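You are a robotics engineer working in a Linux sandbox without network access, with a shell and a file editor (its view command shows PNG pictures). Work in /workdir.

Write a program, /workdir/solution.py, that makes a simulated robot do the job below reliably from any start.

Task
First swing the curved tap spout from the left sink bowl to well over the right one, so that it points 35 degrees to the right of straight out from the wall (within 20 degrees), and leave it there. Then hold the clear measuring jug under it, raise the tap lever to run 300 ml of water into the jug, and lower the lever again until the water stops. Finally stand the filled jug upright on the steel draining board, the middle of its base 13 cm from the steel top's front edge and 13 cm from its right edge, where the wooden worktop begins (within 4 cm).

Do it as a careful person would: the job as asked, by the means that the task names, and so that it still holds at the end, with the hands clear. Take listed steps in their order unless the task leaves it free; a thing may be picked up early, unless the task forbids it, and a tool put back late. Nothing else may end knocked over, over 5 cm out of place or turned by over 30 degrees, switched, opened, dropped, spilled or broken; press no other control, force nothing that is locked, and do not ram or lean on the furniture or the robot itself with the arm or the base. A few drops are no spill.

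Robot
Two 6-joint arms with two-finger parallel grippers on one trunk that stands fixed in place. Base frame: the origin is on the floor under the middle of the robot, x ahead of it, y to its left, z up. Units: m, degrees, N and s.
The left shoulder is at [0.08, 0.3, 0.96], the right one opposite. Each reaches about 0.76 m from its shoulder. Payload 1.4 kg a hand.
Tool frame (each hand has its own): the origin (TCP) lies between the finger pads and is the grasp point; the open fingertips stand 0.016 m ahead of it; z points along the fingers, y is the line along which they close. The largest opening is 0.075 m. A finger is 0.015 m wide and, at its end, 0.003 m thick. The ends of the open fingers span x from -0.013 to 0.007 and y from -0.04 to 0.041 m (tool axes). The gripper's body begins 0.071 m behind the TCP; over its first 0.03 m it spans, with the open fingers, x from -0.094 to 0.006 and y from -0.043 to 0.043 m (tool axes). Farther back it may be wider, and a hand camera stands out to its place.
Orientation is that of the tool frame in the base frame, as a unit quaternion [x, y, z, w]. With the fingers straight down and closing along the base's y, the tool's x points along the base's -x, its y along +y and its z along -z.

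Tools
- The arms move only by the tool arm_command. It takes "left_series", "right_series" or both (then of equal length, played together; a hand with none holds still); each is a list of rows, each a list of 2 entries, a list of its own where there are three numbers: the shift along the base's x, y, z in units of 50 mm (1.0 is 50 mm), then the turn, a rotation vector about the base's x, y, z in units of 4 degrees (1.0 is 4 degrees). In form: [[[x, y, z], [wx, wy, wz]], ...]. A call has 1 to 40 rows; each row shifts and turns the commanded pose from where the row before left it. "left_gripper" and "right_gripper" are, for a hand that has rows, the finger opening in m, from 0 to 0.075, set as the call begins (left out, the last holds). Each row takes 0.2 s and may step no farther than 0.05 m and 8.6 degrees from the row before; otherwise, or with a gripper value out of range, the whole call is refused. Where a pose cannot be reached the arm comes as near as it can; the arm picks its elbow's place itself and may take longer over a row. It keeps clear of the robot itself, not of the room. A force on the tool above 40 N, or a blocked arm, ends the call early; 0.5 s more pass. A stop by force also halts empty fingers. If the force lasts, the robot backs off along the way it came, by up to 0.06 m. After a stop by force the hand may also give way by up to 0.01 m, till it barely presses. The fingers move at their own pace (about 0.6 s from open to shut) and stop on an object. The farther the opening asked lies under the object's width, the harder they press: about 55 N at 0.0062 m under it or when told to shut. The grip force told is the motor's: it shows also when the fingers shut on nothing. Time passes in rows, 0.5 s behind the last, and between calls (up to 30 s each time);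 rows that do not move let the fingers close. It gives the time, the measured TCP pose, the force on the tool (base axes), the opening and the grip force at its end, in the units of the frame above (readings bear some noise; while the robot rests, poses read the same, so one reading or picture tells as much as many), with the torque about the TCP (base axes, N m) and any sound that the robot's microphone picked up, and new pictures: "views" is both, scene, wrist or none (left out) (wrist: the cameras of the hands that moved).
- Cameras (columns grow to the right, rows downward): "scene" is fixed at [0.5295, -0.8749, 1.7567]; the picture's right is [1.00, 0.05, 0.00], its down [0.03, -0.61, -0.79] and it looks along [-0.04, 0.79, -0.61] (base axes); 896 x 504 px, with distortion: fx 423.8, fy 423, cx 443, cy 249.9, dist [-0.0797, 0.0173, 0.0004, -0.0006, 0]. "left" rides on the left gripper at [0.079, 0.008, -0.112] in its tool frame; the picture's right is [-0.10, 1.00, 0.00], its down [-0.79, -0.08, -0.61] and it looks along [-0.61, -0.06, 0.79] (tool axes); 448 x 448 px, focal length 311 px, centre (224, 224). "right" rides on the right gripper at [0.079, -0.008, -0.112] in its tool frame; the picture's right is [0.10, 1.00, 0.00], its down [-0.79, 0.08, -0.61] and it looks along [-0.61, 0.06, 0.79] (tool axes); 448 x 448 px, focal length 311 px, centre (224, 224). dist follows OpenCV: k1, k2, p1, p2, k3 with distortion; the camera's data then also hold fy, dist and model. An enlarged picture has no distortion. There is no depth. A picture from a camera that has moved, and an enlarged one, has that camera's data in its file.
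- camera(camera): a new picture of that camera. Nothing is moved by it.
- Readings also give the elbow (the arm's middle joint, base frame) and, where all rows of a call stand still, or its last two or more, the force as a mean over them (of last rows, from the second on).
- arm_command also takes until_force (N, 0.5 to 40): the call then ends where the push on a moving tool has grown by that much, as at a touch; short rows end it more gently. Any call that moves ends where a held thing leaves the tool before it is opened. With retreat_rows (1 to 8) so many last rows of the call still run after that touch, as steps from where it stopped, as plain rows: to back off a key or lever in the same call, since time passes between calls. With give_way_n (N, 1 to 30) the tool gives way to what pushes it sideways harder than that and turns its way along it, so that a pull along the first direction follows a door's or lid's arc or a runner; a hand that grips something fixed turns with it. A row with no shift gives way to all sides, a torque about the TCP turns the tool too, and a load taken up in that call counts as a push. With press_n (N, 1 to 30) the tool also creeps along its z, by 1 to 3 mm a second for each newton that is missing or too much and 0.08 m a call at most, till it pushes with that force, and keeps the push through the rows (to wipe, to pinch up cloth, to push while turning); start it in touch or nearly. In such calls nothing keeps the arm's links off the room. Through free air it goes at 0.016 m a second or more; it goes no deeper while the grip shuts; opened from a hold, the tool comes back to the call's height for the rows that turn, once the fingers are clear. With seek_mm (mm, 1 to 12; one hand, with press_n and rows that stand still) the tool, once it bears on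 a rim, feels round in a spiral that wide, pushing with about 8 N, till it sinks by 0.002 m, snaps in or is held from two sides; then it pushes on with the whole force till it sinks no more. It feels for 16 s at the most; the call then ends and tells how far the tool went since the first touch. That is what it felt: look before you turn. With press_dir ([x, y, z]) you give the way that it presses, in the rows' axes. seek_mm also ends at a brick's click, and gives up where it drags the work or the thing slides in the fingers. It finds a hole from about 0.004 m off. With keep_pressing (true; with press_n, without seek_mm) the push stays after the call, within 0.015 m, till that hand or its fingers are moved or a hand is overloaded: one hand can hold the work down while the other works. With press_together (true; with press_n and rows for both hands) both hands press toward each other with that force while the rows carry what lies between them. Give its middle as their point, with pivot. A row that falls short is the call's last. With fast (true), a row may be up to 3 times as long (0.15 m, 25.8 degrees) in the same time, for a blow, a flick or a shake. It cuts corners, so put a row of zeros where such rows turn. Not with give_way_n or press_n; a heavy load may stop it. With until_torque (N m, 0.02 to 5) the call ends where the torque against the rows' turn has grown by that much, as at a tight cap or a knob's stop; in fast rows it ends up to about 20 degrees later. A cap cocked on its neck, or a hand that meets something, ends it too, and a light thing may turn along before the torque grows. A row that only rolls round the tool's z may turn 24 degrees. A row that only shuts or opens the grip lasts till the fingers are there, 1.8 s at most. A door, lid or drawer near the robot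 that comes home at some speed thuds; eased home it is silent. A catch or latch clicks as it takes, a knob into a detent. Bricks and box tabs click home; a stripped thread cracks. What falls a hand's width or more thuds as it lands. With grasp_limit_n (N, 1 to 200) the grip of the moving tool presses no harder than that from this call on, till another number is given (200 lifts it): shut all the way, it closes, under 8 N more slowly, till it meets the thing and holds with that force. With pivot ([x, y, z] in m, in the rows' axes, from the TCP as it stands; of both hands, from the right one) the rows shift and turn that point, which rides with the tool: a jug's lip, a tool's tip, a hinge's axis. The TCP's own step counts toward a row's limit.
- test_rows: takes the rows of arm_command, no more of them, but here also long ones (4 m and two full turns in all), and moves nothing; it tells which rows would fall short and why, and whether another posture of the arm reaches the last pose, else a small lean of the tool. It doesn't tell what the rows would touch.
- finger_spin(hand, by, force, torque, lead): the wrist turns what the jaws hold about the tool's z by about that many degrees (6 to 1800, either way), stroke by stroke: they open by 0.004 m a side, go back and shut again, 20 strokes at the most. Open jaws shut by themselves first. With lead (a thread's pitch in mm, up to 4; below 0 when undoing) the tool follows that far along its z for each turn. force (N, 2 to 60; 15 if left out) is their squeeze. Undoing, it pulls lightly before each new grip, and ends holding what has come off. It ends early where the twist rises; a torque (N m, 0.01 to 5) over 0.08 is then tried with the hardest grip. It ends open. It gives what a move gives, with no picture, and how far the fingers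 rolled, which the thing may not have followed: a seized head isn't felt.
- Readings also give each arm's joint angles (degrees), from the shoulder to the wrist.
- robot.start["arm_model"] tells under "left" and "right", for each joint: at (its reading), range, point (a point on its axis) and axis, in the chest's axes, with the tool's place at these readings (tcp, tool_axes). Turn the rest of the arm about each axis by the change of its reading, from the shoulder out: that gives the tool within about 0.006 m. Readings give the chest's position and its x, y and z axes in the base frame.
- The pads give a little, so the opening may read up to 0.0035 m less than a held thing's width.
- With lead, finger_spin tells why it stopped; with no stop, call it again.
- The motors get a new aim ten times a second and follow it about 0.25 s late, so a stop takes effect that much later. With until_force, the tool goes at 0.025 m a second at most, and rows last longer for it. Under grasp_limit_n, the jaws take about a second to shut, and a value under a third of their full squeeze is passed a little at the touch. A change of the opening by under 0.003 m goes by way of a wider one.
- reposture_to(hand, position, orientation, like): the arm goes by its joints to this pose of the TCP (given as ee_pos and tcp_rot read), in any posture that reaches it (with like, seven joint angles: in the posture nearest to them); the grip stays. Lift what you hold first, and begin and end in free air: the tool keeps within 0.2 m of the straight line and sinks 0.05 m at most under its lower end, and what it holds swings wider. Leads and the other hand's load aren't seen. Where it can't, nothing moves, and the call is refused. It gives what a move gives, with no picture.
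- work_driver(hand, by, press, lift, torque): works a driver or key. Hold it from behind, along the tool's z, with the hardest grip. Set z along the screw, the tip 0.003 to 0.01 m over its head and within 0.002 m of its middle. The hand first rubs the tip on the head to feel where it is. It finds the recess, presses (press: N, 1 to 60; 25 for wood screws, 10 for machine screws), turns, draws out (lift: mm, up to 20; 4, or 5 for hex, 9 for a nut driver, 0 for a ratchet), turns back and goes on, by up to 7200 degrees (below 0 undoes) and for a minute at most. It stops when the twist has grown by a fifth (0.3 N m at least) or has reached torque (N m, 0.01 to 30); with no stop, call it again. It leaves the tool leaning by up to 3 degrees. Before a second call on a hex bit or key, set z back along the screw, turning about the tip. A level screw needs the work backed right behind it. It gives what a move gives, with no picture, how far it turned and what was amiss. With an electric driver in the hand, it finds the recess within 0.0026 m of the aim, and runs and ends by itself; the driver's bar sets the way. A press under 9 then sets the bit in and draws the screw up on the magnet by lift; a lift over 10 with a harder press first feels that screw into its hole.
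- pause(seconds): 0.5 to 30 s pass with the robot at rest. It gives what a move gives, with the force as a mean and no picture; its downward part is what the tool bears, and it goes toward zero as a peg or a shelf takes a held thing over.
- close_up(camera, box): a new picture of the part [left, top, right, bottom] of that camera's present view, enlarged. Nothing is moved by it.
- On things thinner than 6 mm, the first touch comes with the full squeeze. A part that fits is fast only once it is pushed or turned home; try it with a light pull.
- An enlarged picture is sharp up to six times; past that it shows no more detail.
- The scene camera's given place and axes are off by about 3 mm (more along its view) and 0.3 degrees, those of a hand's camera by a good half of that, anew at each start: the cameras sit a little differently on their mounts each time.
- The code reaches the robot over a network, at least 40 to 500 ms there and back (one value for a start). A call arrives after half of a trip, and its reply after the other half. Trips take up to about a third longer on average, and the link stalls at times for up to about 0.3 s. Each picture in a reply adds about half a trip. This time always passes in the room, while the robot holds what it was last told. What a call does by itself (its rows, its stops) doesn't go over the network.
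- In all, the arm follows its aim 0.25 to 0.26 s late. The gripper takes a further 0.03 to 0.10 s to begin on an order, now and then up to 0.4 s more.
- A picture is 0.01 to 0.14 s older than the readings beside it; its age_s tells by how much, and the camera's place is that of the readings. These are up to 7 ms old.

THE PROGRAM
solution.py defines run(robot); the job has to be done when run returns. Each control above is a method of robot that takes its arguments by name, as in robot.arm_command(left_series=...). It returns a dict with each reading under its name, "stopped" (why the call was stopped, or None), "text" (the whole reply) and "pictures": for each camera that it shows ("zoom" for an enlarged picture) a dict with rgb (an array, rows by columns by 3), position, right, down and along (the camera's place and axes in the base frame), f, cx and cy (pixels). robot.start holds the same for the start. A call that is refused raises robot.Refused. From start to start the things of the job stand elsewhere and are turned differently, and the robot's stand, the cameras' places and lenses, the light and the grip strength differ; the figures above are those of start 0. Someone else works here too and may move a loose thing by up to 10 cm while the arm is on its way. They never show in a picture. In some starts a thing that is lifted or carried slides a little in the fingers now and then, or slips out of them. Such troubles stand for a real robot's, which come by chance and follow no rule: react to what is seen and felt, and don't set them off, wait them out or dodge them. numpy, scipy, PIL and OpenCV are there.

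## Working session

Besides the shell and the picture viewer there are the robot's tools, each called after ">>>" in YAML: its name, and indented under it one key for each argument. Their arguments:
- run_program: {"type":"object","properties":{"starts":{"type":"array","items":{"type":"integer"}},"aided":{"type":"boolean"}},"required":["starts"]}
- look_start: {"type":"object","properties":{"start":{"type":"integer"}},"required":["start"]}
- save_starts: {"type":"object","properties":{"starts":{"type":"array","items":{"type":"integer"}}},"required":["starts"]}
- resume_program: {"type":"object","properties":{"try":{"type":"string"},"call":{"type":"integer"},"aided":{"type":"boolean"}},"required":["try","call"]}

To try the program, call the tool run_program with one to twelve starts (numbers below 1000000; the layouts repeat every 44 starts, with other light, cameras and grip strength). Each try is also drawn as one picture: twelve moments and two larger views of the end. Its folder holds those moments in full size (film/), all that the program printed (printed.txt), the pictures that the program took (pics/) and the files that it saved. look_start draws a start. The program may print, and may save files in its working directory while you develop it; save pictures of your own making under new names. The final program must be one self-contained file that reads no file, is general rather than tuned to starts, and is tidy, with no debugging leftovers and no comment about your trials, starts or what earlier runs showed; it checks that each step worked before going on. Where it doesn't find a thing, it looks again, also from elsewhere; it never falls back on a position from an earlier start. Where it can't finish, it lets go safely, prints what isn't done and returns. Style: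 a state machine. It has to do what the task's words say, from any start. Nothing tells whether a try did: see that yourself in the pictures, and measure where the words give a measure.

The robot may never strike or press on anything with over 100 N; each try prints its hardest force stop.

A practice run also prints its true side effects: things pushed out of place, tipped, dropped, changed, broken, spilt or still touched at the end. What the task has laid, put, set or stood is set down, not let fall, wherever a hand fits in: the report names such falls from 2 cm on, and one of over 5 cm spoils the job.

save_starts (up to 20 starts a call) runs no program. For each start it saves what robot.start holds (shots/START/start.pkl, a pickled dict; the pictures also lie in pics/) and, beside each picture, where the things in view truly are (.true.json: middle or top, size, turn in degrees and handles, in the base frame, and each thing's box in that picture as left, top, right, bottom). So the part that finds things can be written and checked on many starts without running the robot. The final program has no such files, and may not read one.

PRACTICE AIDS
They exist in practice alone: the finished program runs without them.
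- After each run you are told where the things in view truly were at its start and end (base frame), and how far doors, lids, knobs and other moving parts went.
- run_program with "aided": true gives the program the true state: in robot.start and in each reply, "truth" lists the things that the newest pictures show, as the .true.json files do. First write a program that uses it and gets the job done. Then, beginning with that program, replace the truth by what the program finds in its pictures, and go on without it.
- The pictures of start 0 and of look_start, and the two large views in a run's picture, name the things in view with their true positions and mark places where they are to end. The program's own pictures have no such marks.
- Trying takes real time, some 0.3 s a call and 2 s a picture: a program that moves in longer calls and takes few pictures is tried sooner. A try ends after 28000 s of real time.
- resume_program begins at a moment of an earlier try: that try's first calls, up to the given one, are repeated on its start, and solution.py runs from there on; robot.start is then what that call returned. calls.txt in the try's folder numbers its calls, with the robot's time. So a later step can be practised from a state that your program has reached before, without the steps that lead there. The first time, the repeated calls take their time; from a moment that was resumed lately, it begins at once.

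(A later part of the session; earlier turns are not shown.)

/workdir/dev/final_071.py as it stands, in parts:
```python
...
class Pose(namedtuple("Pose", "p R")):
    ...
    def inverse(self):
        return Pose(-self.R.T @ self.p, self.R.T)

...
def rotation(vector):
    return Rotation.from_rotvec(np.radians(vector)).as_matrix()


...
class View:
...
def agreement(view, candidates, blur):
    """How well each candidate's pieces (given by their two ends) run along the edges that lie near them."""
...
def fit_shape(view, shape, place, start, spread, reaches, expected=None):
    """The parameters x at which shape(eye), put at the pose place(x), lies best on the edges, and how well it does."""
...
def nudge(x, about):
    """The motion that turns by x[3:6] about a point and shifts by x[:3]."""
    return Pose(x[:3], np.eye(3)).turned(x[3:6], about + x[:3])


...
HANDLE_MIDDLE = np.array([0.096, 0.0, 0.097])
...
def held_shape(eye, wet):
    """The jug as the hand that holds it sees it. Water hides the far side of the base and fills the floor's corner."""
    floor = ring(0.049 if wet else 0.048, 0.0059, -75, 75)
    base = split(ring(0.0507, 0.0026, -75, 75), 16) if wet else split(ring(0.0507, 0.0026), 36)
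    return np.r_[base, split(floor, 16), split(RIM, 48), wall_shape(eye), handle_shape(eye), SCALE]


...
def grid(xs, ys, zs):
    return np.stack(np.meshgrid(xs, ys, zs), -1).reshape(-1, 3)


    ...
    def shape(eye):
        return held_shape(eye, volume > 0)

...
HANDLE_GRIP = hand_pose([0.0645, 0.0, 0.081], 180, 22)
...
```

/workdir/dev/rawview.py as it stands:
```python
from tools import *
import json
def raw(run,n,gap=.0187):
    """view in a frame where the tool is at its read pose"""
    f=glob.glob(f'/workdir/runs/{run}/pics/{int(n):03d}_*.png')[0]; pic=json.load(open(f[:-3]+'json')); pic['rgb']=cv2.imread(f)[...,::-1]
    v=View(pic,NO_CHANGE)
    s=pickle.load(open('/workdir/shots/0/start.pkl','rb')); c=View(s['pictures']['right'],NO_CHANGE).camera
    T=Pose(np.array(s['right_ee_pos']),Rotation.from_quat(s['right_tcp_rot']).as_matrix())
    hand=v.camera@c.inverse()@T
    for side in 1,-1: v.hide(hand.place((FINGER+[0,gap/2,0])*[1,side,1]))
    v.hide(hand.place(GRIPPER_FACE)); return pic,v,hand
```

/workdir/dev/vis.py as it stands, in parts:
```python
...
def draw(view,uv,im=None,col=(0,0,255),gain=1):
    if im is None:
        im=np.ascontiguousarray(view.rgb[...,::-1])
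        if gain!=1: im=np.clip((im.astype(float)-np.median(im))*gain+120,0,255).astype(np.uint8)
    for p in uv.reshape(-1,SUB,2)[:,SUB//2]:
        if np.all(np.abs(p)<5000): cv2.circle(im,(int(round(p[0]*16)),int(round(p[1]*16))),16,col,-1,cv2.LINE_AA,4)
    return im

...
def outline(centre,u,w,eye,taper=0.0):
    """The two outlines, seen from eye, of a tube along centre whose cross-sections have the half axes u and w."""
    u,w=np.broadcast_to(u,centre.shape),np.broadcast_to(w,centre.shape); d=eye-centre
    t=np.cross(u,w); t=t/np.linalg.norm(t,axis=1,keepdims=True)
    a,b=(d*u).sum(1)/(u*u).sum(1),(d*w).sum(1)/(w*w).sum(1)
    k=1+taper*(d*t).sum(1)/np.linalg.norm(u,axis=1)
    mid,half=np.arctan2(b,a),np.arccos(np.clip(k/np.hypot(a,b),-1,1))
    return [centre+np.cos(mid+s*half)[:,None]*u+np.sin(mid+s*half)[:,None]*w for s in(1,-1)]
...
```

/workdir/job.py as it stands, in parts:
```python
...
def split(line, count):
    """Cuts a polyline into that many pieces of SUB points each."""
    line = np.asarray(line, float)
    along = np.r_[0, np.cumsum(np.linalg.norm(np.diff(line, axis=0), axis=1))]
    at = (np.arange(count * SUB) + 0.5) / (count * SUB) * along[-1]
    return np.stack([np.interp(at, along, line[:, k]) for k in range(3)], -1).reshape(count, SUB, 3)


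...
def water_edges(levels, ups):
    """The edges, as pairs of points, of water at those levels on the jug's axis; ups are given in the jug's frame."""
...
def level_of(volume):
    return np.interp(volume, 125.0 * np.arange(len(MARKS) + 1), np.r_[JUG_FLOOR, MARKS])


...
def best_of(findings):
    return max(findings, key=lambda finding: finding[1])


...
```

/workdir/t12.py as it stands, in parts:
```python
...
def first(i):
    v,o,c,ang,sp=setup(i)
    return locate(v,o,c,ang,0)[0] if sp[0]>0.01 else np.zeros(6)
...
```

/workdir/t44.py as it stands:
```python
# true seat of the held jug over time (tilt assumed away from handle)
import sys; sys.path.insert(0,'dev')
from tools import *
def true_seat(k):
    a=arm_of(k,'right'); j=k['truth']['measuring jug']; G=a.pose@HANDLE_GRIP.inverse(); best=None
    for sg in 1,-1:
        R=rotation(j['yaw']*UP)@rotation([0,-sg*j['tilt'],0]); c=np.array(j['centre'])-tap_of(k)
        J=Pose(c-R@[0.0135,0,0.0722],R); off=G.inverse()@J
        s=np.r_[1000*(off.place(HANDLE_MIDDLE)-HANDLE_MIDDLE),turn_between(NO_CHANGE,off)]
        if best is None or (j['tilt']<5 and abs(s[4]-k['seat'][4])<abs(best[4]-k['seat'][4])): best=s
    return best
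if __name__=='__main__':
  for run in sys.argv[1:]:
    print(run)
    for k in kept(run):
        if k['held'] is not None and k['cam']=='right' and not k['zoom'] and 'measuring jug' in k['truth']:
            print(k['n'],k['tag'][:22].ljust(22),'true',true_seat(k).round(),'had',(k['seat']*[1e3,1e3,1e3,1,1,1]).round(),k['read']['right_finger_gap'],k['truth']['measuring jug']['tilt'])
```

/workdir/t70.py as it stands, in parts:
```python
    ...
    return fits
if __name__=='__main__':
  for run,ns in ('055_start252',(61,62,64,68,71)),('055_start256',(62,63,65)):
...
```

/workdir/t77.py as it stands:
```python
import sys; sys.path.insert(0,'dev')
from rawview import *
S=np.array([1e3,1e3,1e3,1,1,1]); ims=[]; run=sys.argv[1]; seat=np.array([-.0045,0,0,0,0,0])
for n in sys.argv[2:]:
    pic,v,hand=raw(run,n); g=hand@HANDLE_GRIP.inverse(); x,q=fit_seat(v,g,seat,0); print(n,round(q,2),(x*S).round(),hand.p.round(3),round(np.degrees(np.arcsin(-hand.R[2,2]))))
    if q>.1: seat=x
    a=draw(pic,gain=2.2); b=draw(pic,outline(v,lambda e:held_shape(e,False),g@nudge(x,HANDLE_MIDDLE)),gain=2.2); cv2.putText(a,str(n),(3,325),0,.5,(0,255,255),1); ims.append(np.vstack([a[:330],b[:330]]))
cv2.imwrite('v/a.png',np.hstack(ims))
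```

>>> run_program:
  starts: [291,292,293,294,295,296,297,298,299,300,301]

```text
start 291: the program ran to its end; ended at 229 s after 106 calls; force stops 0; side effects: none; picture: runs/071_start291/film.png
truly, at the start (base frame, m): tap spout middle [0.753, 0.364, 1.173], turned to -45.0 degrees (shut 35.0, open -45.0); measuring jug middle [0.48, -0.192, 0.969], turned 77.0 degrees; steel draining board top [0.515, -0.17, 0.897], turned -90.0 degrees; power button middle [0.331, -0.363, 0.79], slid to -0.0 (shut 0.0, open 0.002); tumbler middle [0.52, -0.61, 0.946], turned -90.0 degrees; mug middle [0.48, -0.77, 0.947], turned 150.0 degrees
truly, at the end (base frame, m): tap spout middle [0.747, 0.299, 1.173], turned to 33.3 degrees (shut 35.0, open -45.0); measuring jug middle [0.421, -0.222, 0.969], turned 170.0 degrees; steel draining board top [0.515, -0.17, 0.897], turned -90.0 degrees; power button middle [0.331, -0.363, 0.79], slid to -0.0 (shut 0.0, open 0.002); tap lever middle [0.791, 0.387, 1.007], turned to -0.0 degrees (shut 0.0, open 32.0)
truly, parts that move: tap spout turns from 35 (shut) to -45 (open) degrees: -45 at the start, -45 to 33.3 on the way, 33.3 at the end; power button slides from 0 (shut) to 2 (open) mm: -0 at the start, -0 to -0 on the way, -0 at the end; tap lever turns from 0 (shut) to 32 (open) degrees: 0 at the start, 0 to 19.2 on the way, -0 at the end; tap mixer knob turns from 0 (shut) to 60 (open) degrees: 0 at the start, -1.5 to 0 on the way, -1.5 at the end
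Done. Water seen in the jug: 296 ml.

start 292: the program ran to its end; ended at 227 s after 95 calls; force stops 0; side effects: none; picture: runs/071_start292/film.png
truly, at the start (base frame, m): tap spout middle [0.753, 0.114, 1.173], turned to -45.0 degrees (shut 35.0, open -45.0); measuring jug middle [0.594, -0.443, 0.969], turned -140.0 degrees; steel draining board top [0.515, -0.42, 0.897], turned -90.0 degrees; power button middle [0.331, -0.614, 0.79], slid to -0.0 (shut 0.0, open 0.002)
truly, at the end (base frame, m): tap spout middle [0.747, 0.049, 1.173], turned to 33.9 degrees (shut 35.0, open -45.0); measuring jug middle [0.424, -0.461, 0.969], turned 134.0 degrees
truly, parts that move: tap spout turns from 35 (shut) to -45 (open) degrees: -45 at the start, -45 to 33.9 on the way, 33.9 at the end; power button slides from 0 (shut) to 2 (open) mm: -0 at the start, -0 to -0 on the way, -0 at the end; tap lever turns from 0 (shut) to 32 (open) degrees: 0 at the start, 0 to 18.7 on the way, -0 at the end; tap mixer knob turns from 0 (shut) to 60 (open) degrees: 0 at the start, -1.5 to 0 on the way, -1 at the end
Done. Water seen in the jug: 298 ml.

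start 293: the program ran to its end; ended at 186 s after 85 calls; force stops 0; side effects: none; picture: runs/071_start293/film.png
truly, at the start (base frame, m): tap spout middle [0.753, 0.264, 1.173], turned to -45.0 degrees (shut 35.0, open -45.0); measuring jug middle [0.532, -0.24, 0.969], turned 145.0 degrees; steel draining board top [0.515, -0.27, 0.897], turned -90.0 degrees; power button middle [0.331, -0.463, 0.79], slid to -0.0 (shut 0.0, open 0.002); tumbler middle [0.52, -0.71, 0.946], turned -90.0 degrees
truly, at the end (base frame, m): tap spout middle [0.747, 0.199, 1.173], turned to 33.4 degrees (shut 35.0, open -45.0); measuring jug middle [0.419, -0.316, 0.969], turned 155.0 degrees; steel draining board top [0.515, -0.27, 0.897], turned -90.0 degrees; tap lever middle [0.79, 0.287, 1.007], turned to -0.0 degrees (shut 0.0, open 32.0)
truly, parts that move: tap spout turns from 35 (shut) to -45 (open) degrees: -45 at the start, -45 to 33.4 on the way, 33.4 at the end; power button slides from 0 (shut) to 2 (open) mm: -0 at the start, -0 to -0 on the way, -0 at the end; tap lever turns from 0 (shut) to 32 (open) degrees: 0 at the start, 0 to 19.4 on the way, -0 at the end; tap mixer knob turns from 0 (shut) to 60 (open) degrees: 0 at the start, -1 to 0 on the way, -0.6 at the end
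Done. Water seen in the jug: 301 ml.

start 294: the program ran to its end; ended at 174 s after 77 calls; force stops 0; side effects: none; picture: runs/071_start294/film.png
truly, at the start (base frame, m): tap spout middle [0.753, 0.164, 1.173], turned to -45.0 degrees (shut 35.0, open -45.0); measuring jug middle [0.414, -0.447, 0.969], turned 161.0 degrees; steel draining board top [0.515, -0.37, 0.897], turned -90.0 degrees; power button middle [0.331, -0.564, 0.79], slid to -0.0 (shut 0.0, open 0.002)
truly, at the end (base frame, m): tap spout middle [0.748, 0.097, 1.173], turned to 35.5 degrees (shut 35.0, open -45.0); measuring jug middle [0.425, -0.413, 0.969], turned 140.0 degrees; steel draining board top [0.515, -0.37, 0.897], turned -90.0 degrees
truly, parts that move: tap spout turns from 35 (shut) to -45 (open) degrees: -45 at the start, -45 to 35.5 on the way, 35.5 at the end; power button slides from 0 (shut) to 2 (open) mm: -0 at the start, -0 to -0 on the way, -0 at the end; tap lever turns from 0 (shut) to 32 (open) degrees: 0 at the start, 0 to 18.9 on the way, -0 at the end; tap mixer knob turns from 0 (shut) to 60 (open) degrees: 0 at the start, -1.6 to 0 on the way, -1.4 at the end
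Done. Water seen in the jug: 299 ml.

start 295: the program ran to its end; ended at 240 s after 107 calls; force stops 0; side effects: none; picture: runs/071_start295/film.png
truly, at the start (base frame, m): tap spout middle [0.753, 0.364, 1.173], turned to -45.0 degrees (shut 35.0, open -45.0); measuring jug middle [0.496, -0.14, 0.969], turned 36.0 degrees; steel draining board top [0.515, -0.17, 0.897], turned -90.0 degrees; power button middle [0.331, -0.363, 0.79], slid to -0.0 (shut 0.0, open 0.002); tumbler middle [0.52, -0.61, 0.946], turned -90.0 degrees
truly, at the end (base frame, m): tap spout middle [0.747, 0.299, 1.173], turned to 33.8 degrees (shut 35.0, open -45.0); measuring jug middle [0.42, -0.221, 0.969], turned 170.0 degrees; steel draining board top [0.515, -0.17, 0.897], turned -90.0 degrees; tap lever middle [0.791, 0.387, 1.007], turned to -0.0 degrees (shut 0.0, open 32.0)
truly, parts that move: tap spout turns from 35 (shut) to -45 (open) degrees: -45 at the start, -45 to 33.8 on the way, 33.8 at the end; power button slides from 0 (shut) to 2 (open) mm: -0 at the start, -0 to -0 on the way, -0 at the end; tap lever turns from 0 (shut) to 32 (open) degrees: 0 at the start, 0 to 19 on the way, -0 at the end; tap mixer knob turns from 0 (shut) to 60 (open) degrees: 0 at the start, -1 to 0 on the way, -1 at the end
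Done. Water seen in the jug: 297 ml.

start 296: the program ran to its end; ended at 268 s after 116 calls; force stops 0; side effects: none; picture: runs/071_start296/film.png
truly, at the start (base frame, m): tap spout middle [0.753, 0.114, 1.173], turned to -45.0 degrees (shut 35.0, open -45.0); measuring jug middle [0.539, -0.405, 0.969], turned -69.0 degrees; steel draining board top [0.515, -0.42, 0.897], turned -90.0 degrees; power button middle [0.331, -0.614, 0.79], slid to -0.0 (shut 0.0, open 0.002)
truly, at the end (base frame, m): tap spout middle [0.746, 0.051, 1.173], turned to 31.4 degrees (shut 35.0, open -45.0); measuring jug middle [0.423, -0.459, 0.969], turned 134.0 degrees; steel draining board top [0.515, -0.42, 0.897], turned -90.0 degrees
truly, parts that move: tap spout turns from 35 (shut) to -45 (open) degrees: -45 at the start, -45 to 31.4 on the way, 31.4 at the end; power button slides from 0 (shut) to 2 (open) mm: -0 at the start, -0 to -0 on the way, -0 at the end; tap lever turns from 0 (shut) to 32 (open) degrees: 0 at the start, 0 to 17.9 on the way, -0 at the end; tap mixer knob turns from 0 (shut) to 60 (open) degrees: 0 at the start, -1.4 to 0 on the way, -0.8 at the end
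Done. Water seen in the jug: 299 ml.

start 297: the program ran to its end; ended at 216 s after 98 calls; force stops 0; side effects: none; picture: runs/071_start297/film.png
truly, at the start (base frame, m): tap spout middle [0.753, 0.364, 1.173], turned to -45.0 degrees (shut 35.0, open -45.0); measuring jug middle [0.451, -0.108, 0.969], turned -76.0 degrees; steel draining board top [0.515, -0.17, 0.897], turned -90.0 degrees; power button middle [0.331, -0.363, 0.79], slid to -0.0 (shut 0.0, open 0.002); tumbler middle [0.52, -0.61, 0.946], turned -90.0 degrees
truly, at the end (base frame, m): tap spout middle [0.747, 0.298, 1.173], turned to 34.7 degrees (shut 35.0, open -45.0); measuring jug middle [0.422, -0.219, 0.969], turned 169.0 degrees; steel draining board top [0.515, -0.17, 0.897], turned -90.0 degrees; tap lever middle [0.791, 0.387, 1.007], turned to -0.0 degrees (shut 0.0, open 32.0)
truly, parts that move: tap spout turns from 35 (shut) to -45 (open) degrees: -45 at the start, -45 to 34.7 on the way, 34.7 at the end; power button slides from 0 (shut) to 2 (open) mm: -0 at the start, -0 to -0 on the way, -0 at the end; tap lever turns from 0 (shut) to 32 (open) degrees: 0 at the start, 0 to 19.2 on the way, -0 at the end; tap mixer knob turns from 0 (shut) to 60 (open) degrees: 0 at the start, -1.1 to 0 on the way, -1 at the end
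Done. Water seen in the jug: 297 ml.

start 298: the program ran to its end; ended at 226 s after 91 calls; force stops 0; side effects: none; picture: runs/071_start298/film.png
truly, at the start (base frame, m): tap spout middle [0.753, 0.164, 1.173], turned to -45.0 degrees (shut 35.0, open -45.0); measuring jug middle [0.451, -0.463, 0.969], turned 98.0 degrees; steel draining board top [0.515, -0.37, 0.897], turned -90.0 degrees; power button middle [0.331, -0.564, 0.79], slid to -0.0 (shut 0.0, open 0.002)
truly, at the end (base frame, m): tap spout middle [0.748, 0.097, 1.173], turned to 35.5 degrees (shut 35.0, open -45.0); measuring jug middle [0.424, -0.412, 0.969], turned 140.0 degrees
truly, parts that move: tap spout turns from 35 (shut) to -45 (open) degrees: -45 at the start, -45 to 35.5 on the way, 35.5 at the end; power button slides from 0 (shut) to 2 (open) mm: -0 at the start, -0 to -0 on the way, -0 at the end; tap lever turns from 0 (shut) to 32 (open) degrees: 0 at the start, 0 to 18.8 on the way, -0 at the end; tap mixer knob turns from 0 (shut) to 60 (open) degrees: 0 at the start, -1.5 to 0 on the way, -1.5 at the end
Done. Water seen in the jug: 305 ml.

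start 299: the program ran to its end; ended at 247 s after 109 calls; force stops 0; side effects: none; picture: runs/071_start299/film.png
truly, at the start (base frame, m): tap spout middle [0.753, 0.364, 1.173], turned to -45.0 degrees (shut 35.0, open -45.0); measuring jug middle [0.583, -0.175, 0.969], turned 28.0 degrees; steel draining board top [0.515, -0.17, 0.897], turned -90.0 degrees; power button middle [0.331, -0.363, 0.79], slid to -0.0 (shut 0.0, open 0.002)
truly, at the end (base frame, m): tap spout middle [0.747, 0.298, 1.173], turned to 34.3 degrees (shut 35.0, open -45.0); measuring jug middle [0.423, -0.217, 0.969], turned 170.0 degrees; steel draining board top [0.515, -0.17, 0.897], turned -90.0 degrees; tap lever middle [0.79, 0.387, 1.007], turned to -0.0 degrees (shut 0.0, open 32.0)
truly, parts that move: tap spout turns from 35 (shut) to -45 (open) degrees: -45 at the start, -45 to 34.3 on the way, 34.3 at the end; power button slides from 0 (shut) to 2 (open) mm: -0 at the start, -0 to -0 on the way, -0 at the end; tap lever turns from 0 (shut) to 32 (open) degrees: 0 at the start, 0 to 18.7 on the way, -0 at the end; tap mixer knob turns from 0 (shut) to 60 (open) degrees: 0 at the start, -0.6 to 0.1 on the way, -0.4 at the end
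Done. Water seen in the jug: 299 ml.

start 300: the program ran to its end; ended at 252 s after 114 calls; force stops 0; side effects: none; picture: runs/071_start300/film.png
truly, at the start (base frame, m): tap spout middle [0.753, 0.214, 1.173], turned to -45.0 degrees (shut 35.0, open -45.0); measuring jug middle [0.584, -0.427, 0.971], turned 33.0 degrees; steel draining board top [0.515, -0.32, 0.897], turned -90.0 degrees; power button middle [0.331, -0.514, 0.79], slid to -0.0 (shut 0.0, open 0.002)
truly, at the end (base frame, m): tap spout middle [0.747, 0.148, 1.173], turned to 34.3 degrees (shut 35.0, open -45.0); measuring jug middle [0.422, -0.365, 0.969], turned 147.0 degrees; steel draining board top [0.515, -0.32, 0.897], turned -90.0 degrees
truly, parts that move: tap spout turns from 35 (shut) to -45 (open) degrees: -45 at the start, -45 to 34.3 on the way, 34.3 at the end; power button slides from 0 (shut) to 2 (open) mm: -0 at the start, -0 to -0 on the way, -0 at the end; tap lever turns from 0 (shut) to 32 (open) degrees: 0 at the start, 0 to 18.9 on the way, -0 at the end; tap mixer knob turns from 0 (shut) to 60 (open) degrees: 0 at the start, -1.2 to 0 on the way, -1.2 at the end
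Done. Water seen in the jug: 301 ml.

start 301: the program ran to its end; ended at 200 s after 92 calls; force stops 0; side effects: jug tipped; picture: runs/071_start301/film.png
truly, at the start (base frame, m): tap spout middle [0.753, 0.264, 1.173], turned to -45.0 degrees (shut 35.0, open -45.0); measuring jug middle [0.488, -0.213, 0.969], turned -38.0 degrees; steel draining board top [0.515, -0.27, 0.897], turned -90.0 degrees; power button middle [0.331, -0.463, 0.79], slid to -0.0 (shut 0.0, open 0.002); tumbler middle [0.52, -0.71, 0.946], turned -90.0 degrees
truly, at the end (base frame, m): tap spout middle [0.747, 0.199, 1.173], turned to 33.3 degrees (shut 35.0, open -45.0); measuring jug middle [0.426, -0.389, 0.946], turned -124.0 degrees; steel draining board top [0.515, -0.27, 0.897], turned -90.0 degrees; tap lever middle [0.79, 0.287, 1.007], turned to 0.0 degrees (shut 0.0, open 32.0); tap mixer knob middle [0.79, 0.293, 0.96], turned to 0.0 degrees (shut 0.0, open 60.0); bottle cap middle [0.863, 0.164, 1.07], turned -43.0 degrees; sponge cloth middle [0.797, -0.171, 0.899]; bottle cap middle [0.895, 0.224, 1.064], turned -52.0 degrees; dish soap bottle middle [0.863, 0.164, 0.987], turned -43.0 degrees
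truly, parts that move: tap spout turns from 35 (shut) to -45 (open) degrees: -45 at the start, -45 to 33.3 on the way, 33.3 at the end; power button slides from 0 (shut) to 2 (open) mm: -0 at the start, -0 to -0 on the way, -0 at the end; tap lever turns from 0 (shut) to 32 (open) degrees: 0 at the start, 0 to 0 on the way, 0 at the end; tap mixer knob turns from 0 (shut) to 60 (open) degrees: 0 at the start, 0 to 0 on the way, 0 at the end
Can't go on: the jug isn't to be seen on the board.
Not done: running 300 ml into the jug; standing the jug at its place on the board. Water seen in the jug: 0 ml.
```

```bash
cd /workdir; cat runs/071_start301/calls.txt | awk '{printf "%s:%s%s ",$1,$2,substr($4,1,2)}'; echo; ls runs/071_start301/pics | grep png | sed 's/.png//' | tr '\n' ' '
```

```text
1:0.2ca 2:4.3ar 3:4.5ca 4:10.8ar 5:11.0ca 6:17.4ar 7:17.7ca 8:20.8ar 9:21.1ca 10:23.9ar 11:25.4ar 12:32.9ar 13:34.3ar 14:37.0ar 15:39.4ar 16:39.6ca 17:45.1ar 18:45.4cl 19:50.4ar 20:50.6ca 21:51.3cl 22:55.0ar 23:55.3ca 24:55.9cl 25:58.1ar 26:60.3ar 27:62.1ar 28:64.0ar 29:67.8ar 30:69.9ar 31:71.6ar 32:75.5ar 33:78.9ar 34:79.1ca 35:79.8cl 36:84.1ar 37:84.4ca 38:85.0cl 39:87.4ar 40:89.7ar 41:91.4ar 42:93.3ar 43:97.9ar 44:100.0ar 45:101.7ar 46:105.6ar 47:108.4ar 48:108.6ca 49:109.3cl 50:112.7ar 51:112.9ca 52:113.6cl 53:120.2ar 54:121.4ar 55:123.1ar 56:123.4ca 57:128.2ar 58:128.5ca 59:135.0ar 60:135.3ca 61:137.4ca 62:145.1ar 63:145.4ca 64:149.1ar 65:150.9ar 66:152.7ar 67:154.2ar 68:161.7ar 69:163.1ar 70:164.5ar 71:166.3ar 72:171.2ar 73:173.7ar 74:174.0ca 75:174.6cl 76:178.1ar 77:178.3cl 78:181.1ar 79:181.3ca 80:182.0cl 81:183.9ar 82:184.1ca 83:184.8cl 84:188.7ar 85:188.9ca 86:189.6cl 87:193.8ar 88:194.0ca 89:194.7cl 90:198.4ar 91:198.6ca 92:199.3cl 
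000_left 000_right 000_scene 001_scene 003_left 006_right 009_left 011_left 021_left 024_zoom 027_right 028_zoom 030_right 031_zoom 045_right 046_zoom 049_right 050_zoom 063_right 064_zoom 067_right 068_zoom 073_right 076_right 079_right 080_right 083_right 097_right 098_zoom 100_zoom 102_right 103_zoom 106_right 107_zoom 109_right 110_zoom 113_right 114_zoom 116_right 117_zoom 
```

View /workdir/runs/071_start301/film.png

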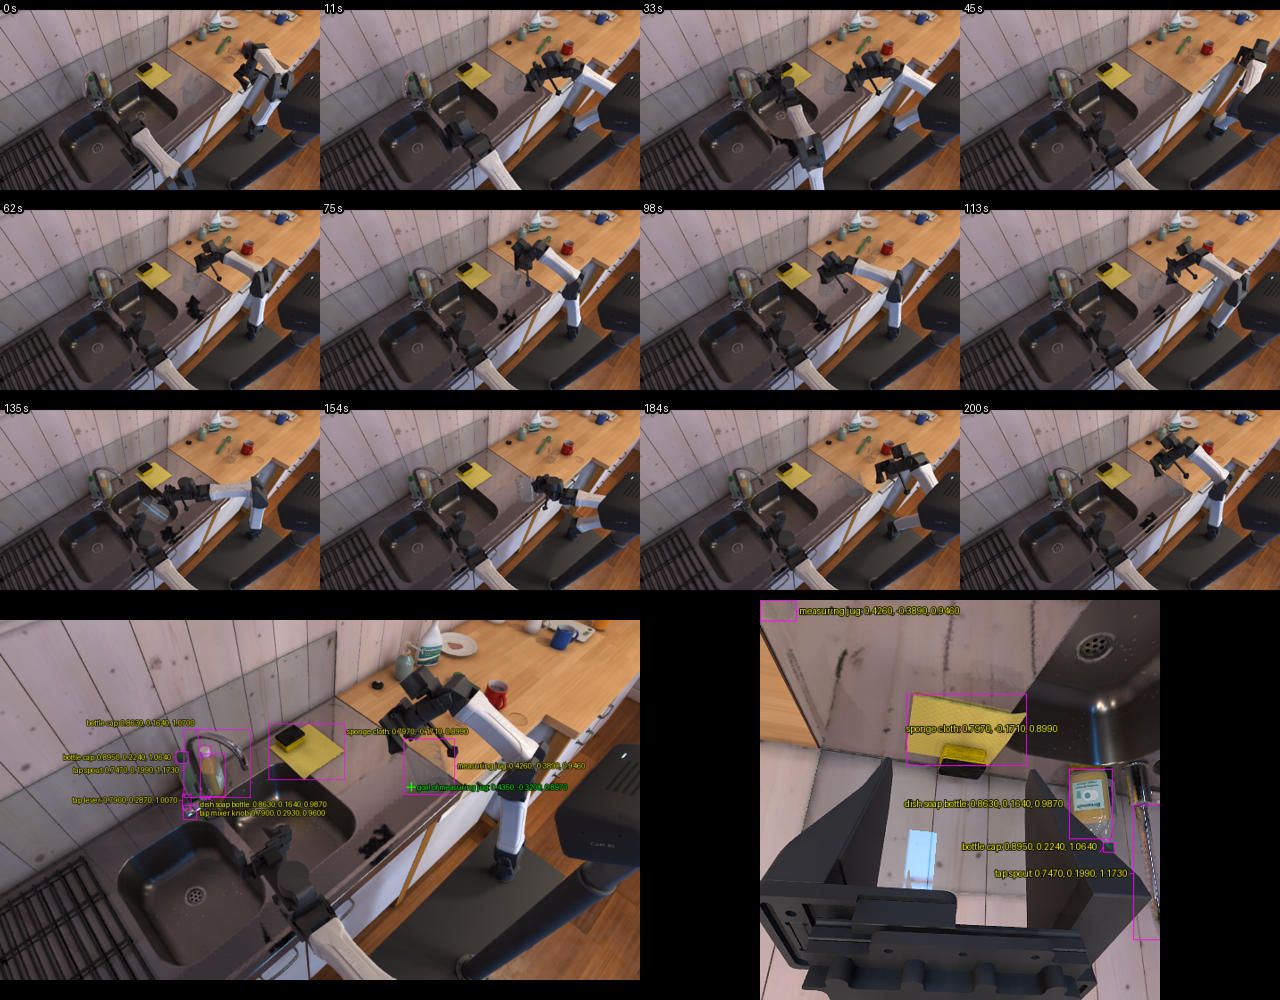

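```bash
cd /workdir && sed -i 's/fit_seat(v,g,seat,0)/fit_seat(v,g,seat,0,int(os.environ.get("MT",60)))/; s/^from rawview import \*/from rawview import *\nimport os/' t77.py && python3 t77.py 071_start301 73 76 79 80 83; MT=88 python3 t77.py 071_start301 73 76 79 83
cat > solution.py <<'E'
import numpy as np
from scipy.spatial.transform import Rotation
def run(robot):
    r=robot.start; p=robot.camera(camera='right'); j=[t for t in p['truth'] if 'jug' in t['name']][0]
    R=Rotation.from_quat(r['right_tcp_rot']).as_matrix()
    print(r['t'],'dip',round(np.degrees(np.arcsin(-R[2,2]))),r['right_ee_pos'],'gap',r['right_finger_gap'],r['right_finger_force'],j,r['stopped'],r['right_joint angles'])
E
```

```text
73 0.17 [-8.  1.  5.  1.  1.  1.] [ 0.471 -0.255  0.992] 18
76 0.18 [-8.  1.  5.  1.  1.  1.] [ 0.472 -0.254  1.048] 19
79 0.07 [-12.  -0.  12.  -0. -50.   5.] [0.495 0.033 1.073] 15
80 0.07 [-12.  -0.  11.  -0. -50.   5.] [0.495 0.033 1.073] 15
83 0.14 [ -3.   1. -11.   1.  -4.  -2.] [ 0.372 -0.277  1.077] 15
73 0.17 [-8.  1.  5.  1.  1.  1.] [ 0.471 -0.255  0.992] 18
76 0.18 [-8.  1.  5.  1.  1.  1.] [ 0.472 -0.254  1.048] 19
79 0.07 [ -3.  -0.  -4.   0. -67.   2.] [0.495 0.033 1.073] 15
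83 0.14 [ -3.   1. -11.   1.  -4.  -2.] [ 0.372 -0.277  1.077] 15
```

View /workdir/v/a.png

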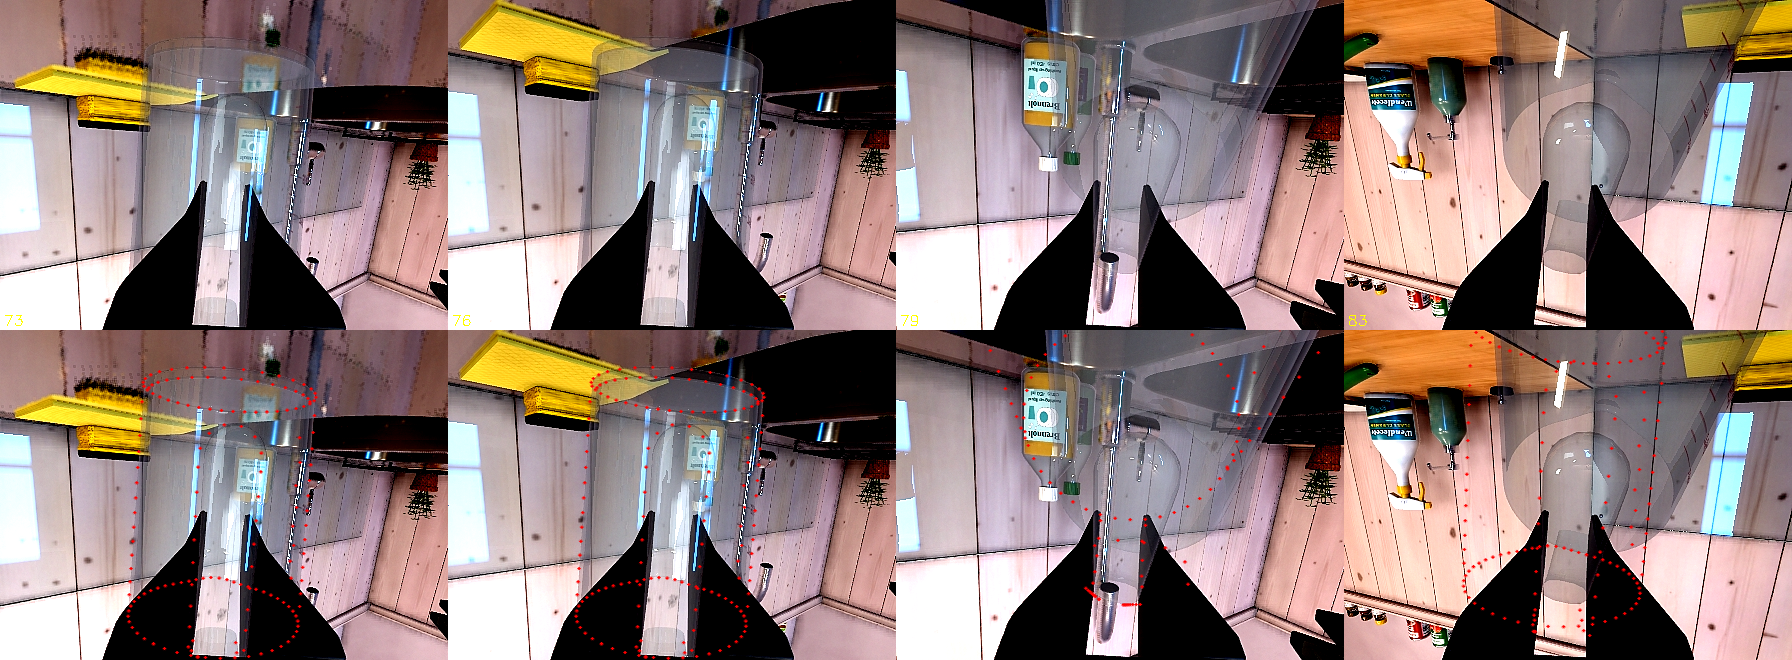

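>>> resume_program:
  try: "071_start301"
  call: 59
  aided: true

```text
start 301: the program ran to its end; ended at 136 s after 1 calls; force stops 0; side effects: jug tipped; jug is still touched; picture: runs/072_start301/film.png
truly, at the start (base frame, m): tap spout middle [0.753, 0.264, 1.173], turned to -45.0 degrees (shut 35.0, open -45.0); measuring jug middle [0.488, -0.213, 0.969], turned -38.0 degrees; steel draining board top [0.515, -0.27, 0.897], turned -90.0 degrees; power button middle [0.331, -0.463, 0.79], slid to -0.0 (shut 0.0, open 0.002); tumbler middle [0.52, -0.71, 0.946], turned -90.0 degrees
truly, at the end (base frame, m): tap spout middle [0.747, 0.199, 1.173], turned to 33.3 degrees (shut 35.0, open -45.0); measuring jug middle [0.516, 0.046, 0.981], turned -130.0 degrees; tap lever middle [0.79, 0.287, 1.007], turned to 0.0 degrees (shut 0.0, open 32.0); tap mixer knob middle [0.79, 0.293, 0.96], turned to 0.0 degrees (shut 0.0, open 60.0); sponge cloth middle [0.797, -0.171, 0.899]; bottle cap middle [0.863, 0.164, 1.07], turned -43.0 degrees; dish soap bottle middle [0.863, 0.164, 0.987], turned -43.0 degrees; scouring sponge middle [0.857, -0.147, 0.924]; bottle cap middle [0.895, 0.224, 1.064], turned -52.0 degrees; dish soap bottle middle [0.895, 0.224, 0.984], turned -52.0 degrees
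truly, parts that move: tap spout turns from 35 (shut) to -45 (open) degrees: -45 at the start, -45 to 33.3 on the way, 33.3 at the end; power button slides from 0 (shut) to 2 (open) mm: -0 at the start, -0 to -0 on the way, -0 at the end; tap lever turns from 0 (shut) to 32 (open) degrees: 0 at the start, 0 to 0 on the way, 0 at the end; tap mixer knob turns from 0 (shut) to 60 (open) degrees: 0 at the start, 0 to 0 on the way, 0 at the end
135.0 dip 15 [0.4953, 0.0334, 1.0737] gap 0.0204 51.2 {'name': 'measuring jug', 'centre': [0.516, 0.046, 0.981], 'size': [0.173, 0.12, 0.145], 'yaw': -130.0, 'tilt': 46, 'foot_top_z': [0.862, 1.099], 'handles': [[0.484, 0.006, 1.043]]} None [38.1, 12.9, 0.0, 99.4, -6.9, 91.7, -2.2]
```

>>> resume_program:
  try: "071_start301"
  call: 66
  aided: true

```text
start 301: the program ran to its end; ended at 153 s after 1 calls; force stops 0; side effects: jug tipped; jug is still touched; picture: runs/073_start301/film.png
truly, at the start (base frame, m): tap spout middle [0.753, 0.264, 1.173], turned to -45.0 degrees (shut 35.0, open -45.0); measuring jug middle [0.488, -0.213, 0.969], turned -38.0 degrees; steel draining board top [0.515, -0.27, 0.897], turned -90.0 degrees; power button middle [0.331, -0.463, 0.79], slid to -0.0 (shut 0.0, open 0.002); tumbler middle [0.52, -0.71, 0.946], turned -90.0 degrees
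truly, at the end (base frame, m): tap spout middle [0.747, 0.199, 1.173], turned to 33.3 degrees (shut 35.0, open -45.0); measuring jug middle [0.412, -0.279, 0.992], turned 171.0 degrees; steel draining board top [0.515, -0.27, 0.897], turned -90.0 degrees; tap lever middle [0.79, 0.287, 1.007], turned to 0.0 degrees (shut 0.0, open 32.0); tap mixer knob middle [0.79, 0.293, 0.96], turned to 0.0 degrees (shut 0.0, open 60.0); bottle cap middle [0.863, 0.164, 1.07], turned -43.0 degrees; bottle cap middle [0.895, 0.224, 1.064], turned -52.0 degrees; dish soap bottle middle [0.863, 0.164, 0.987], turned -43.0 degrees
truly, parts that move: tap spout turns from 35 (shut) to -45 (open) degrees: -45 at the start, -45 to 33.3 on the way, 33.3 at the end; power button slides from 0 (shut) to 2 (open) mm: -0 at the start, -0 to -0 on the way, -0 at the end; tap lever turns from 0 (shut) to 32 (open) degrees: 0 at the start, 0 to 0 on the way, 0 at the end; tap mixer knob turns from 0 (shut) to 60 (open) degrees: 0 at the start, 0 to 0 on the way, 0 at the end
152.7 dip 12 [0.3735, -0.2777, 1.0686] gap 0.0201 51.2 {'name': 'measuring jug', 'centre': [0.412, -0.279, 0.992], 'size': [0.173, 0.12, 0.145], 'yaw': 171.0, 'tilt': 45, 'foot_top_z': [0.87, 1.113], 'handles': [[0.359, -0.273, 1.052]]} None [23.1, -37.5, 0.0, 141.8, 2.0, 132.4, 17.4]
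```

```bash
cd /workdir && cp dev/final_071.py solution.py; cat > t82.py <<'E'
import sys; sys.path.insert(0,'dev')
from rawview import *
S=np.array([1e3,1e3,1e3,1,1,1]); ims=[]
def rv(tip,tw,roll=0): return np.degrees(Rotation.from_matrix(rotation([0,tip,0])@rotation([roll,0,tw])).as_rotvec())
def parts(x): return Rotation.from_rotvec(np.radians(x[3:])).as_euler('YZX',degrees=True)
for run,n in [('071_start301',79),('071_start301',83)]:
    pic,v,hand=raw(run,n,.0203); g=hand@HANDLE_GRIP.inverse()
    place=lambda x:g@nudge(x,HANDLE_MIDDLE); shape=lambda e:held_shape(e,False)
    sl=[];sc=[]
    for tip,tw in product(np.arange(-64,-30,2.),np.arange(-18,19,3.)):
        t=np.r_[0,0,0,rv(tip,tw)]; jug=place(t); o=shape(jug.inverse().place(v.camera.p))[:,[0,-1]]
        sh=grid(np.arange(-.016,.006,.003),0,np.arange(-.024,.01,.002))
        sl+=[t+np.r_[s,0,0,0] for s in sh]; sc.append((jug.place(o)+(sh@g.R.T)[:,None,None]).astype(np.float32))
    sl=np.array(sl); sc=agreement(v,np.concatenate(sc),2.2); fits=[]
    for _ in range(16):
        st=sl[np.argmax(sc)]; m=sc.max(); sc[(np.abs(sl-st)<[.004,1,.004,9,4,4]).all(1)]=-1
        x,q=fit_shape(v,shape,place,st,np.array([0.0015,0.0007,0.002,1,1.2,1.5]),(14,5),st); fits.append((x,q,m))
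    fits.sort(key=lambda f:-f[1]); print(run,n)
    for x,q,m in fits[:5]: print('  ',round(q,3),round(m,3),(x*S).round(),parts(x).round())
    x=fits[0][0]; ims+=[draw(pic,gain=2),draw(pic,outline(v,shape,place(x)),gain=2)]
cv2.imwrite('v/a.png',np.hstack(ims)[:340])
E
time python3 t82.py
```

```text
071_start301 79
   0.135 0.09 [-17.  -0.  -6.  -3. -45.   9.] [-46.   9.   0.]
   0.134 0.089 [-13.   0.  -9.  -4. -44.   9.] [-44.   9.  -1.]
   0.125 0.076 [-13.  -0. -10.  -4. -43.   9.] [-43.  10.  -1.]
   0.124 0.068 [-11.   0. -11.  -4. -43.   9.] [-43.  10.  -1.]
   0.122 0.076 [-11.   0. -11.  -4. -43.   9.] [-43.  10.  -1.]
071_start301 83
   0.255 0.117 [-17.  -1.  -6.  -3. -45.   9.] [-46.  10.   1.]
   0.254 0.078 [-15.  -1.  -6.  -3. -45.   9.] [-46.   9.   1.]
   0.252 0.092 [-17.   0.  -6.  -3. -45.  10.] [-45.  10.   1.]
   0.24 0.087 [-18.  -1.  -4.  -3. -46.   9.] [-46.  10.   1.]
   0.231 0.101 [-14.   0.  -8.  -3. -44.  10.] [-44.  10.   1.]
real	0m5.200s
user	0m4.884s
sys	0m0.202s
```

View /workdir/v/a.png

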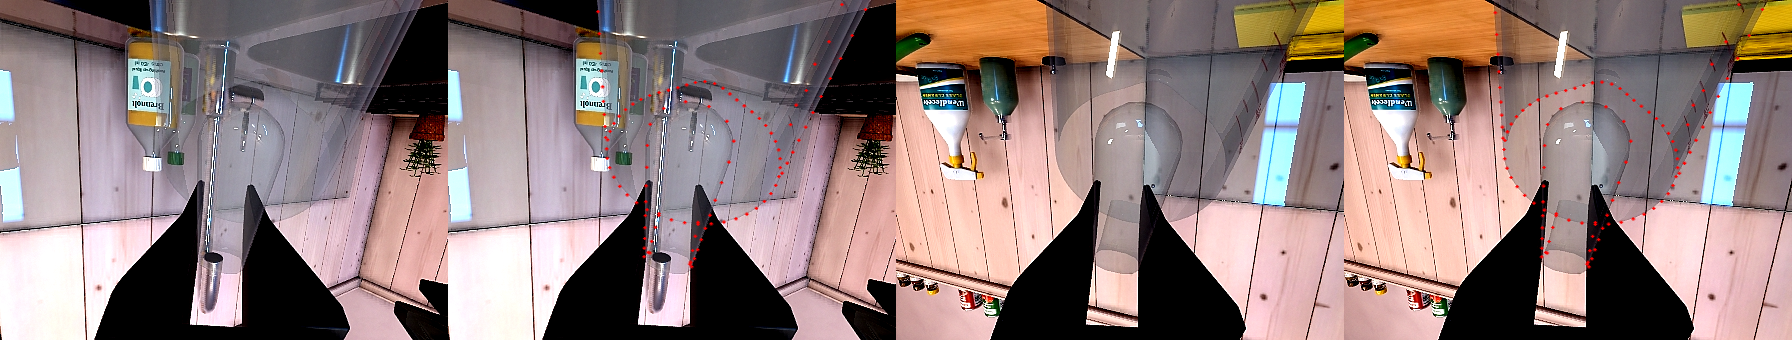

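```bash
cd /workdir && cat t71.py; cat cs.sh; ls runs | grep -E '^0(4[678]|5[128]|6[12]|71)' | wc -l; df -h . | tail -1
```

```text
import sys; sys.path.insert(0,'dev')
from tools import *
from t44 import true_seat
from t70 import fs
import final_051
import re
S=np.array([1e3,1e3,1e3,1,1,1])
def one(run):
    out=[]; L=open(f'runs/{run}/log.txt').read()
    for k in kept(run):
        if k['held'] is not None and not k['zoom'] and k['cam']=='right' and 'measuring jug' in k['truth']:
            vol=k['volume']
            if 'see_water' in k['tag']:
                m=re.search(r"expected (\S+)",L[L.index(f"#{k['n']} "):]); vol=float(m[1]) if m else vol
            a=arm_of(k); v=a.view(); g=a.pose@HANDLE_GRIP.inverse()
            out.append(dict(run=run,n=k['n'],tag=k['tag'].split('/')[0],vol=vol,F=fs(v,g,k['seat'],vol,np.arange(4,-60-k['seat'][4],-1.5),(-4,0,4),False,n=12),old=final_051.fit_seat(v,g,k['seat'],vol),true=true_seat(k),seat=k['seat']))
    return out
runs=[r for r in sorted(os.listdir('runs')) if any(r.startswith(a) for a in sys.argv[1:]) and os.path.exists(f'runs/{r}/kept.pkl')]
R=sum(Pool(2).map(one,runs,1),[]); pickle.dump(R,open('dev/k71.pkl','wb'))
for d in R:
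    (a,qa),(b,qb)=d['old'],best_of(d['F'])
    if abs((a-b)*S@[0,0,1,0,2,0])>4 or abs(a-b)[2]>.004 or qb<.11: print(d['run'],d['n'],d['tag'][:6],round(d['vol']),f'old {qa:.2f}',(a*S)[[2,4,5]].round(),f'new {qb:.2f} #{np.argmax([q for _,q in d["F"]])}',(b*S)[[2,4,5]].round(),'true',d['true'][[2,4,5]].round(),'had',(d['seat']*S)[[2,4]].round())
print(len(R))
for r in runs/$1*; do echo -n "${r##*start} "; awk '{printf "%s", ($4=="arm_command")?".":($4=="camera")?"c":($4=="close_up")?"Z":($4=="pause")?"P":"?"}' $r/calls.txt | cut -c17-; echo; done | grep .
102
/dev/vda        252G  7.0G   75G   9% /
```

```bash
cd /workdir && cat > t83.py <<'E'
# labels every held-jug picture of the unaided tries (and real-slide aided ones) by a very broad search
import sys; sys.path.insert(0,'dev')
from rawview import *
import os
S=np.array([1e3,1e3,1e3,1,1,1])
def rv(tip,tw): return np.degrees(Rotation.from_euler('YZ',[tip,tw],degrees=True).as_rotvec())
def parts(x): return Rotation.from_rotvec(np.radians(x[3:])).as_euler('YZX',degrees=True)
def broad(v,g,seat,vol,tips,tws,xs,zs,n):
    place=lambda x:g@nudge(x,HANDLE_MIDDLE); shape=lambda e:held_shape(e,vol>0); sl=[];sc=[]
    for tip in tips:
        oo=[]
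        for tw in tws:
            t=np.r_[seat[0]+np.interp(tip,[-85,-40,-15,0],[.008,-.0045,-.0045,0]),seat[1],seat[2],rv(tip,tw)]; jug=place(t); o=shape(jug.inverse().place(v.camera.p))[:,[0,-1]]
            if vol: o=np.r_[o,water_edges(level_of([vol]),jug.R[2:])[0]]
            sh=grid(xs,0,zs); sl+=[t+np.r_[s,0,0,0] for s in sh]; oo.append(jug.place(o)+(sh@g.R.T)[:,None,None])
        sc.append(agreement(v,np.concatenate(oo),2.2))
    sl=np.array(sl); sc=np.concatenate(sc); fits=[]
    for _ in range(n):
        st=sl[np.argmax(sc)]; sc[(np.abs(sl-st)<[1,1,.004,9,4,4]).all(1)]=-1
        fits.append(fit_shape(v,shape,place,st,np.array([0.0015,0.0007,0.002,.7,1.2,1.5]),(14,5),st))
    return best_of(fits)
def one(run):
    fs=sorted(os.path.basename(f)[:-4] for f in glob.glob(f'runs/{run}/pics/*.png'))[3:]
    calls=[l.split()[3] for l in open(f'runs/{run}/calls.txt')]; idx=[i for i,c in enumerate(calls) if c in('camera','close_up')]
    if len(idx)!=len(fs): return []
    out=[]; first=None; z=calls.index('close_up') if 'close_up' in calls else 999
    for i,f in zip(idx,fs):
        if i<z or not f.endswith('right'): continue
        if i+1<len(calls) and calls[i+1]=='close_up':
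            if calls[i-1]!='pause': first=None
            continue
        if calls[i-1]=='pause': continue
        vol=min(300,[0,45,170,270,300][min(4,calls[:i].count('pause'))]); pic,v,hand=raw(run,f[:3]); g=hand@HANDLE_GRIP.inverse()
        if first is None:
            x,q=broad(v,g,np.array([-.0045,0,0,0,0,0]),vol,np.arange(-3,4,1.5),[0],[-.003,0,.003],np.arange(-.01,.011,.0015),3); first=prev=x
        else:
            x,q=broad(v,g,first,vol,first[4]+np.arange(-9,3,1.5),[0],[0],np.arange(-.008,.004,.0015),2)
            if q<.135 or abs((x-first)*S@[0,0,1,0,2,0])>9 or abs(x[2]-first[2])>.005:
                x,q=best_of([(x,q),broad(v,g,first,vol,np.arange(2,-88,-2.),np.arange(-15,16,3.),[-.003,.003],np.arange(-.032,.006,.002),20)])
        out.append(dict(run=run,n=int(f[:3]),vol=vol,x=x,q=q,prev=prev,first=first)); prev=x
    return out
if __name__=='__main__':
    runs=[r for r in sorted(os.listdir('runs')) if r[:3] in '035 044 046 047 048 051 052 055 056 058 060 061 062 066 071'.split()]
    R=sum(Pool(2).map(one,runs,1),[]); pickle.dump(R,open('dev/k83.pkl','wb')); print(len(runs),len(R))
E
time python3 t83.py
```

```text
143 919
real	7m5.766s
user	12m48.542s
sys	0m57.628s
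```

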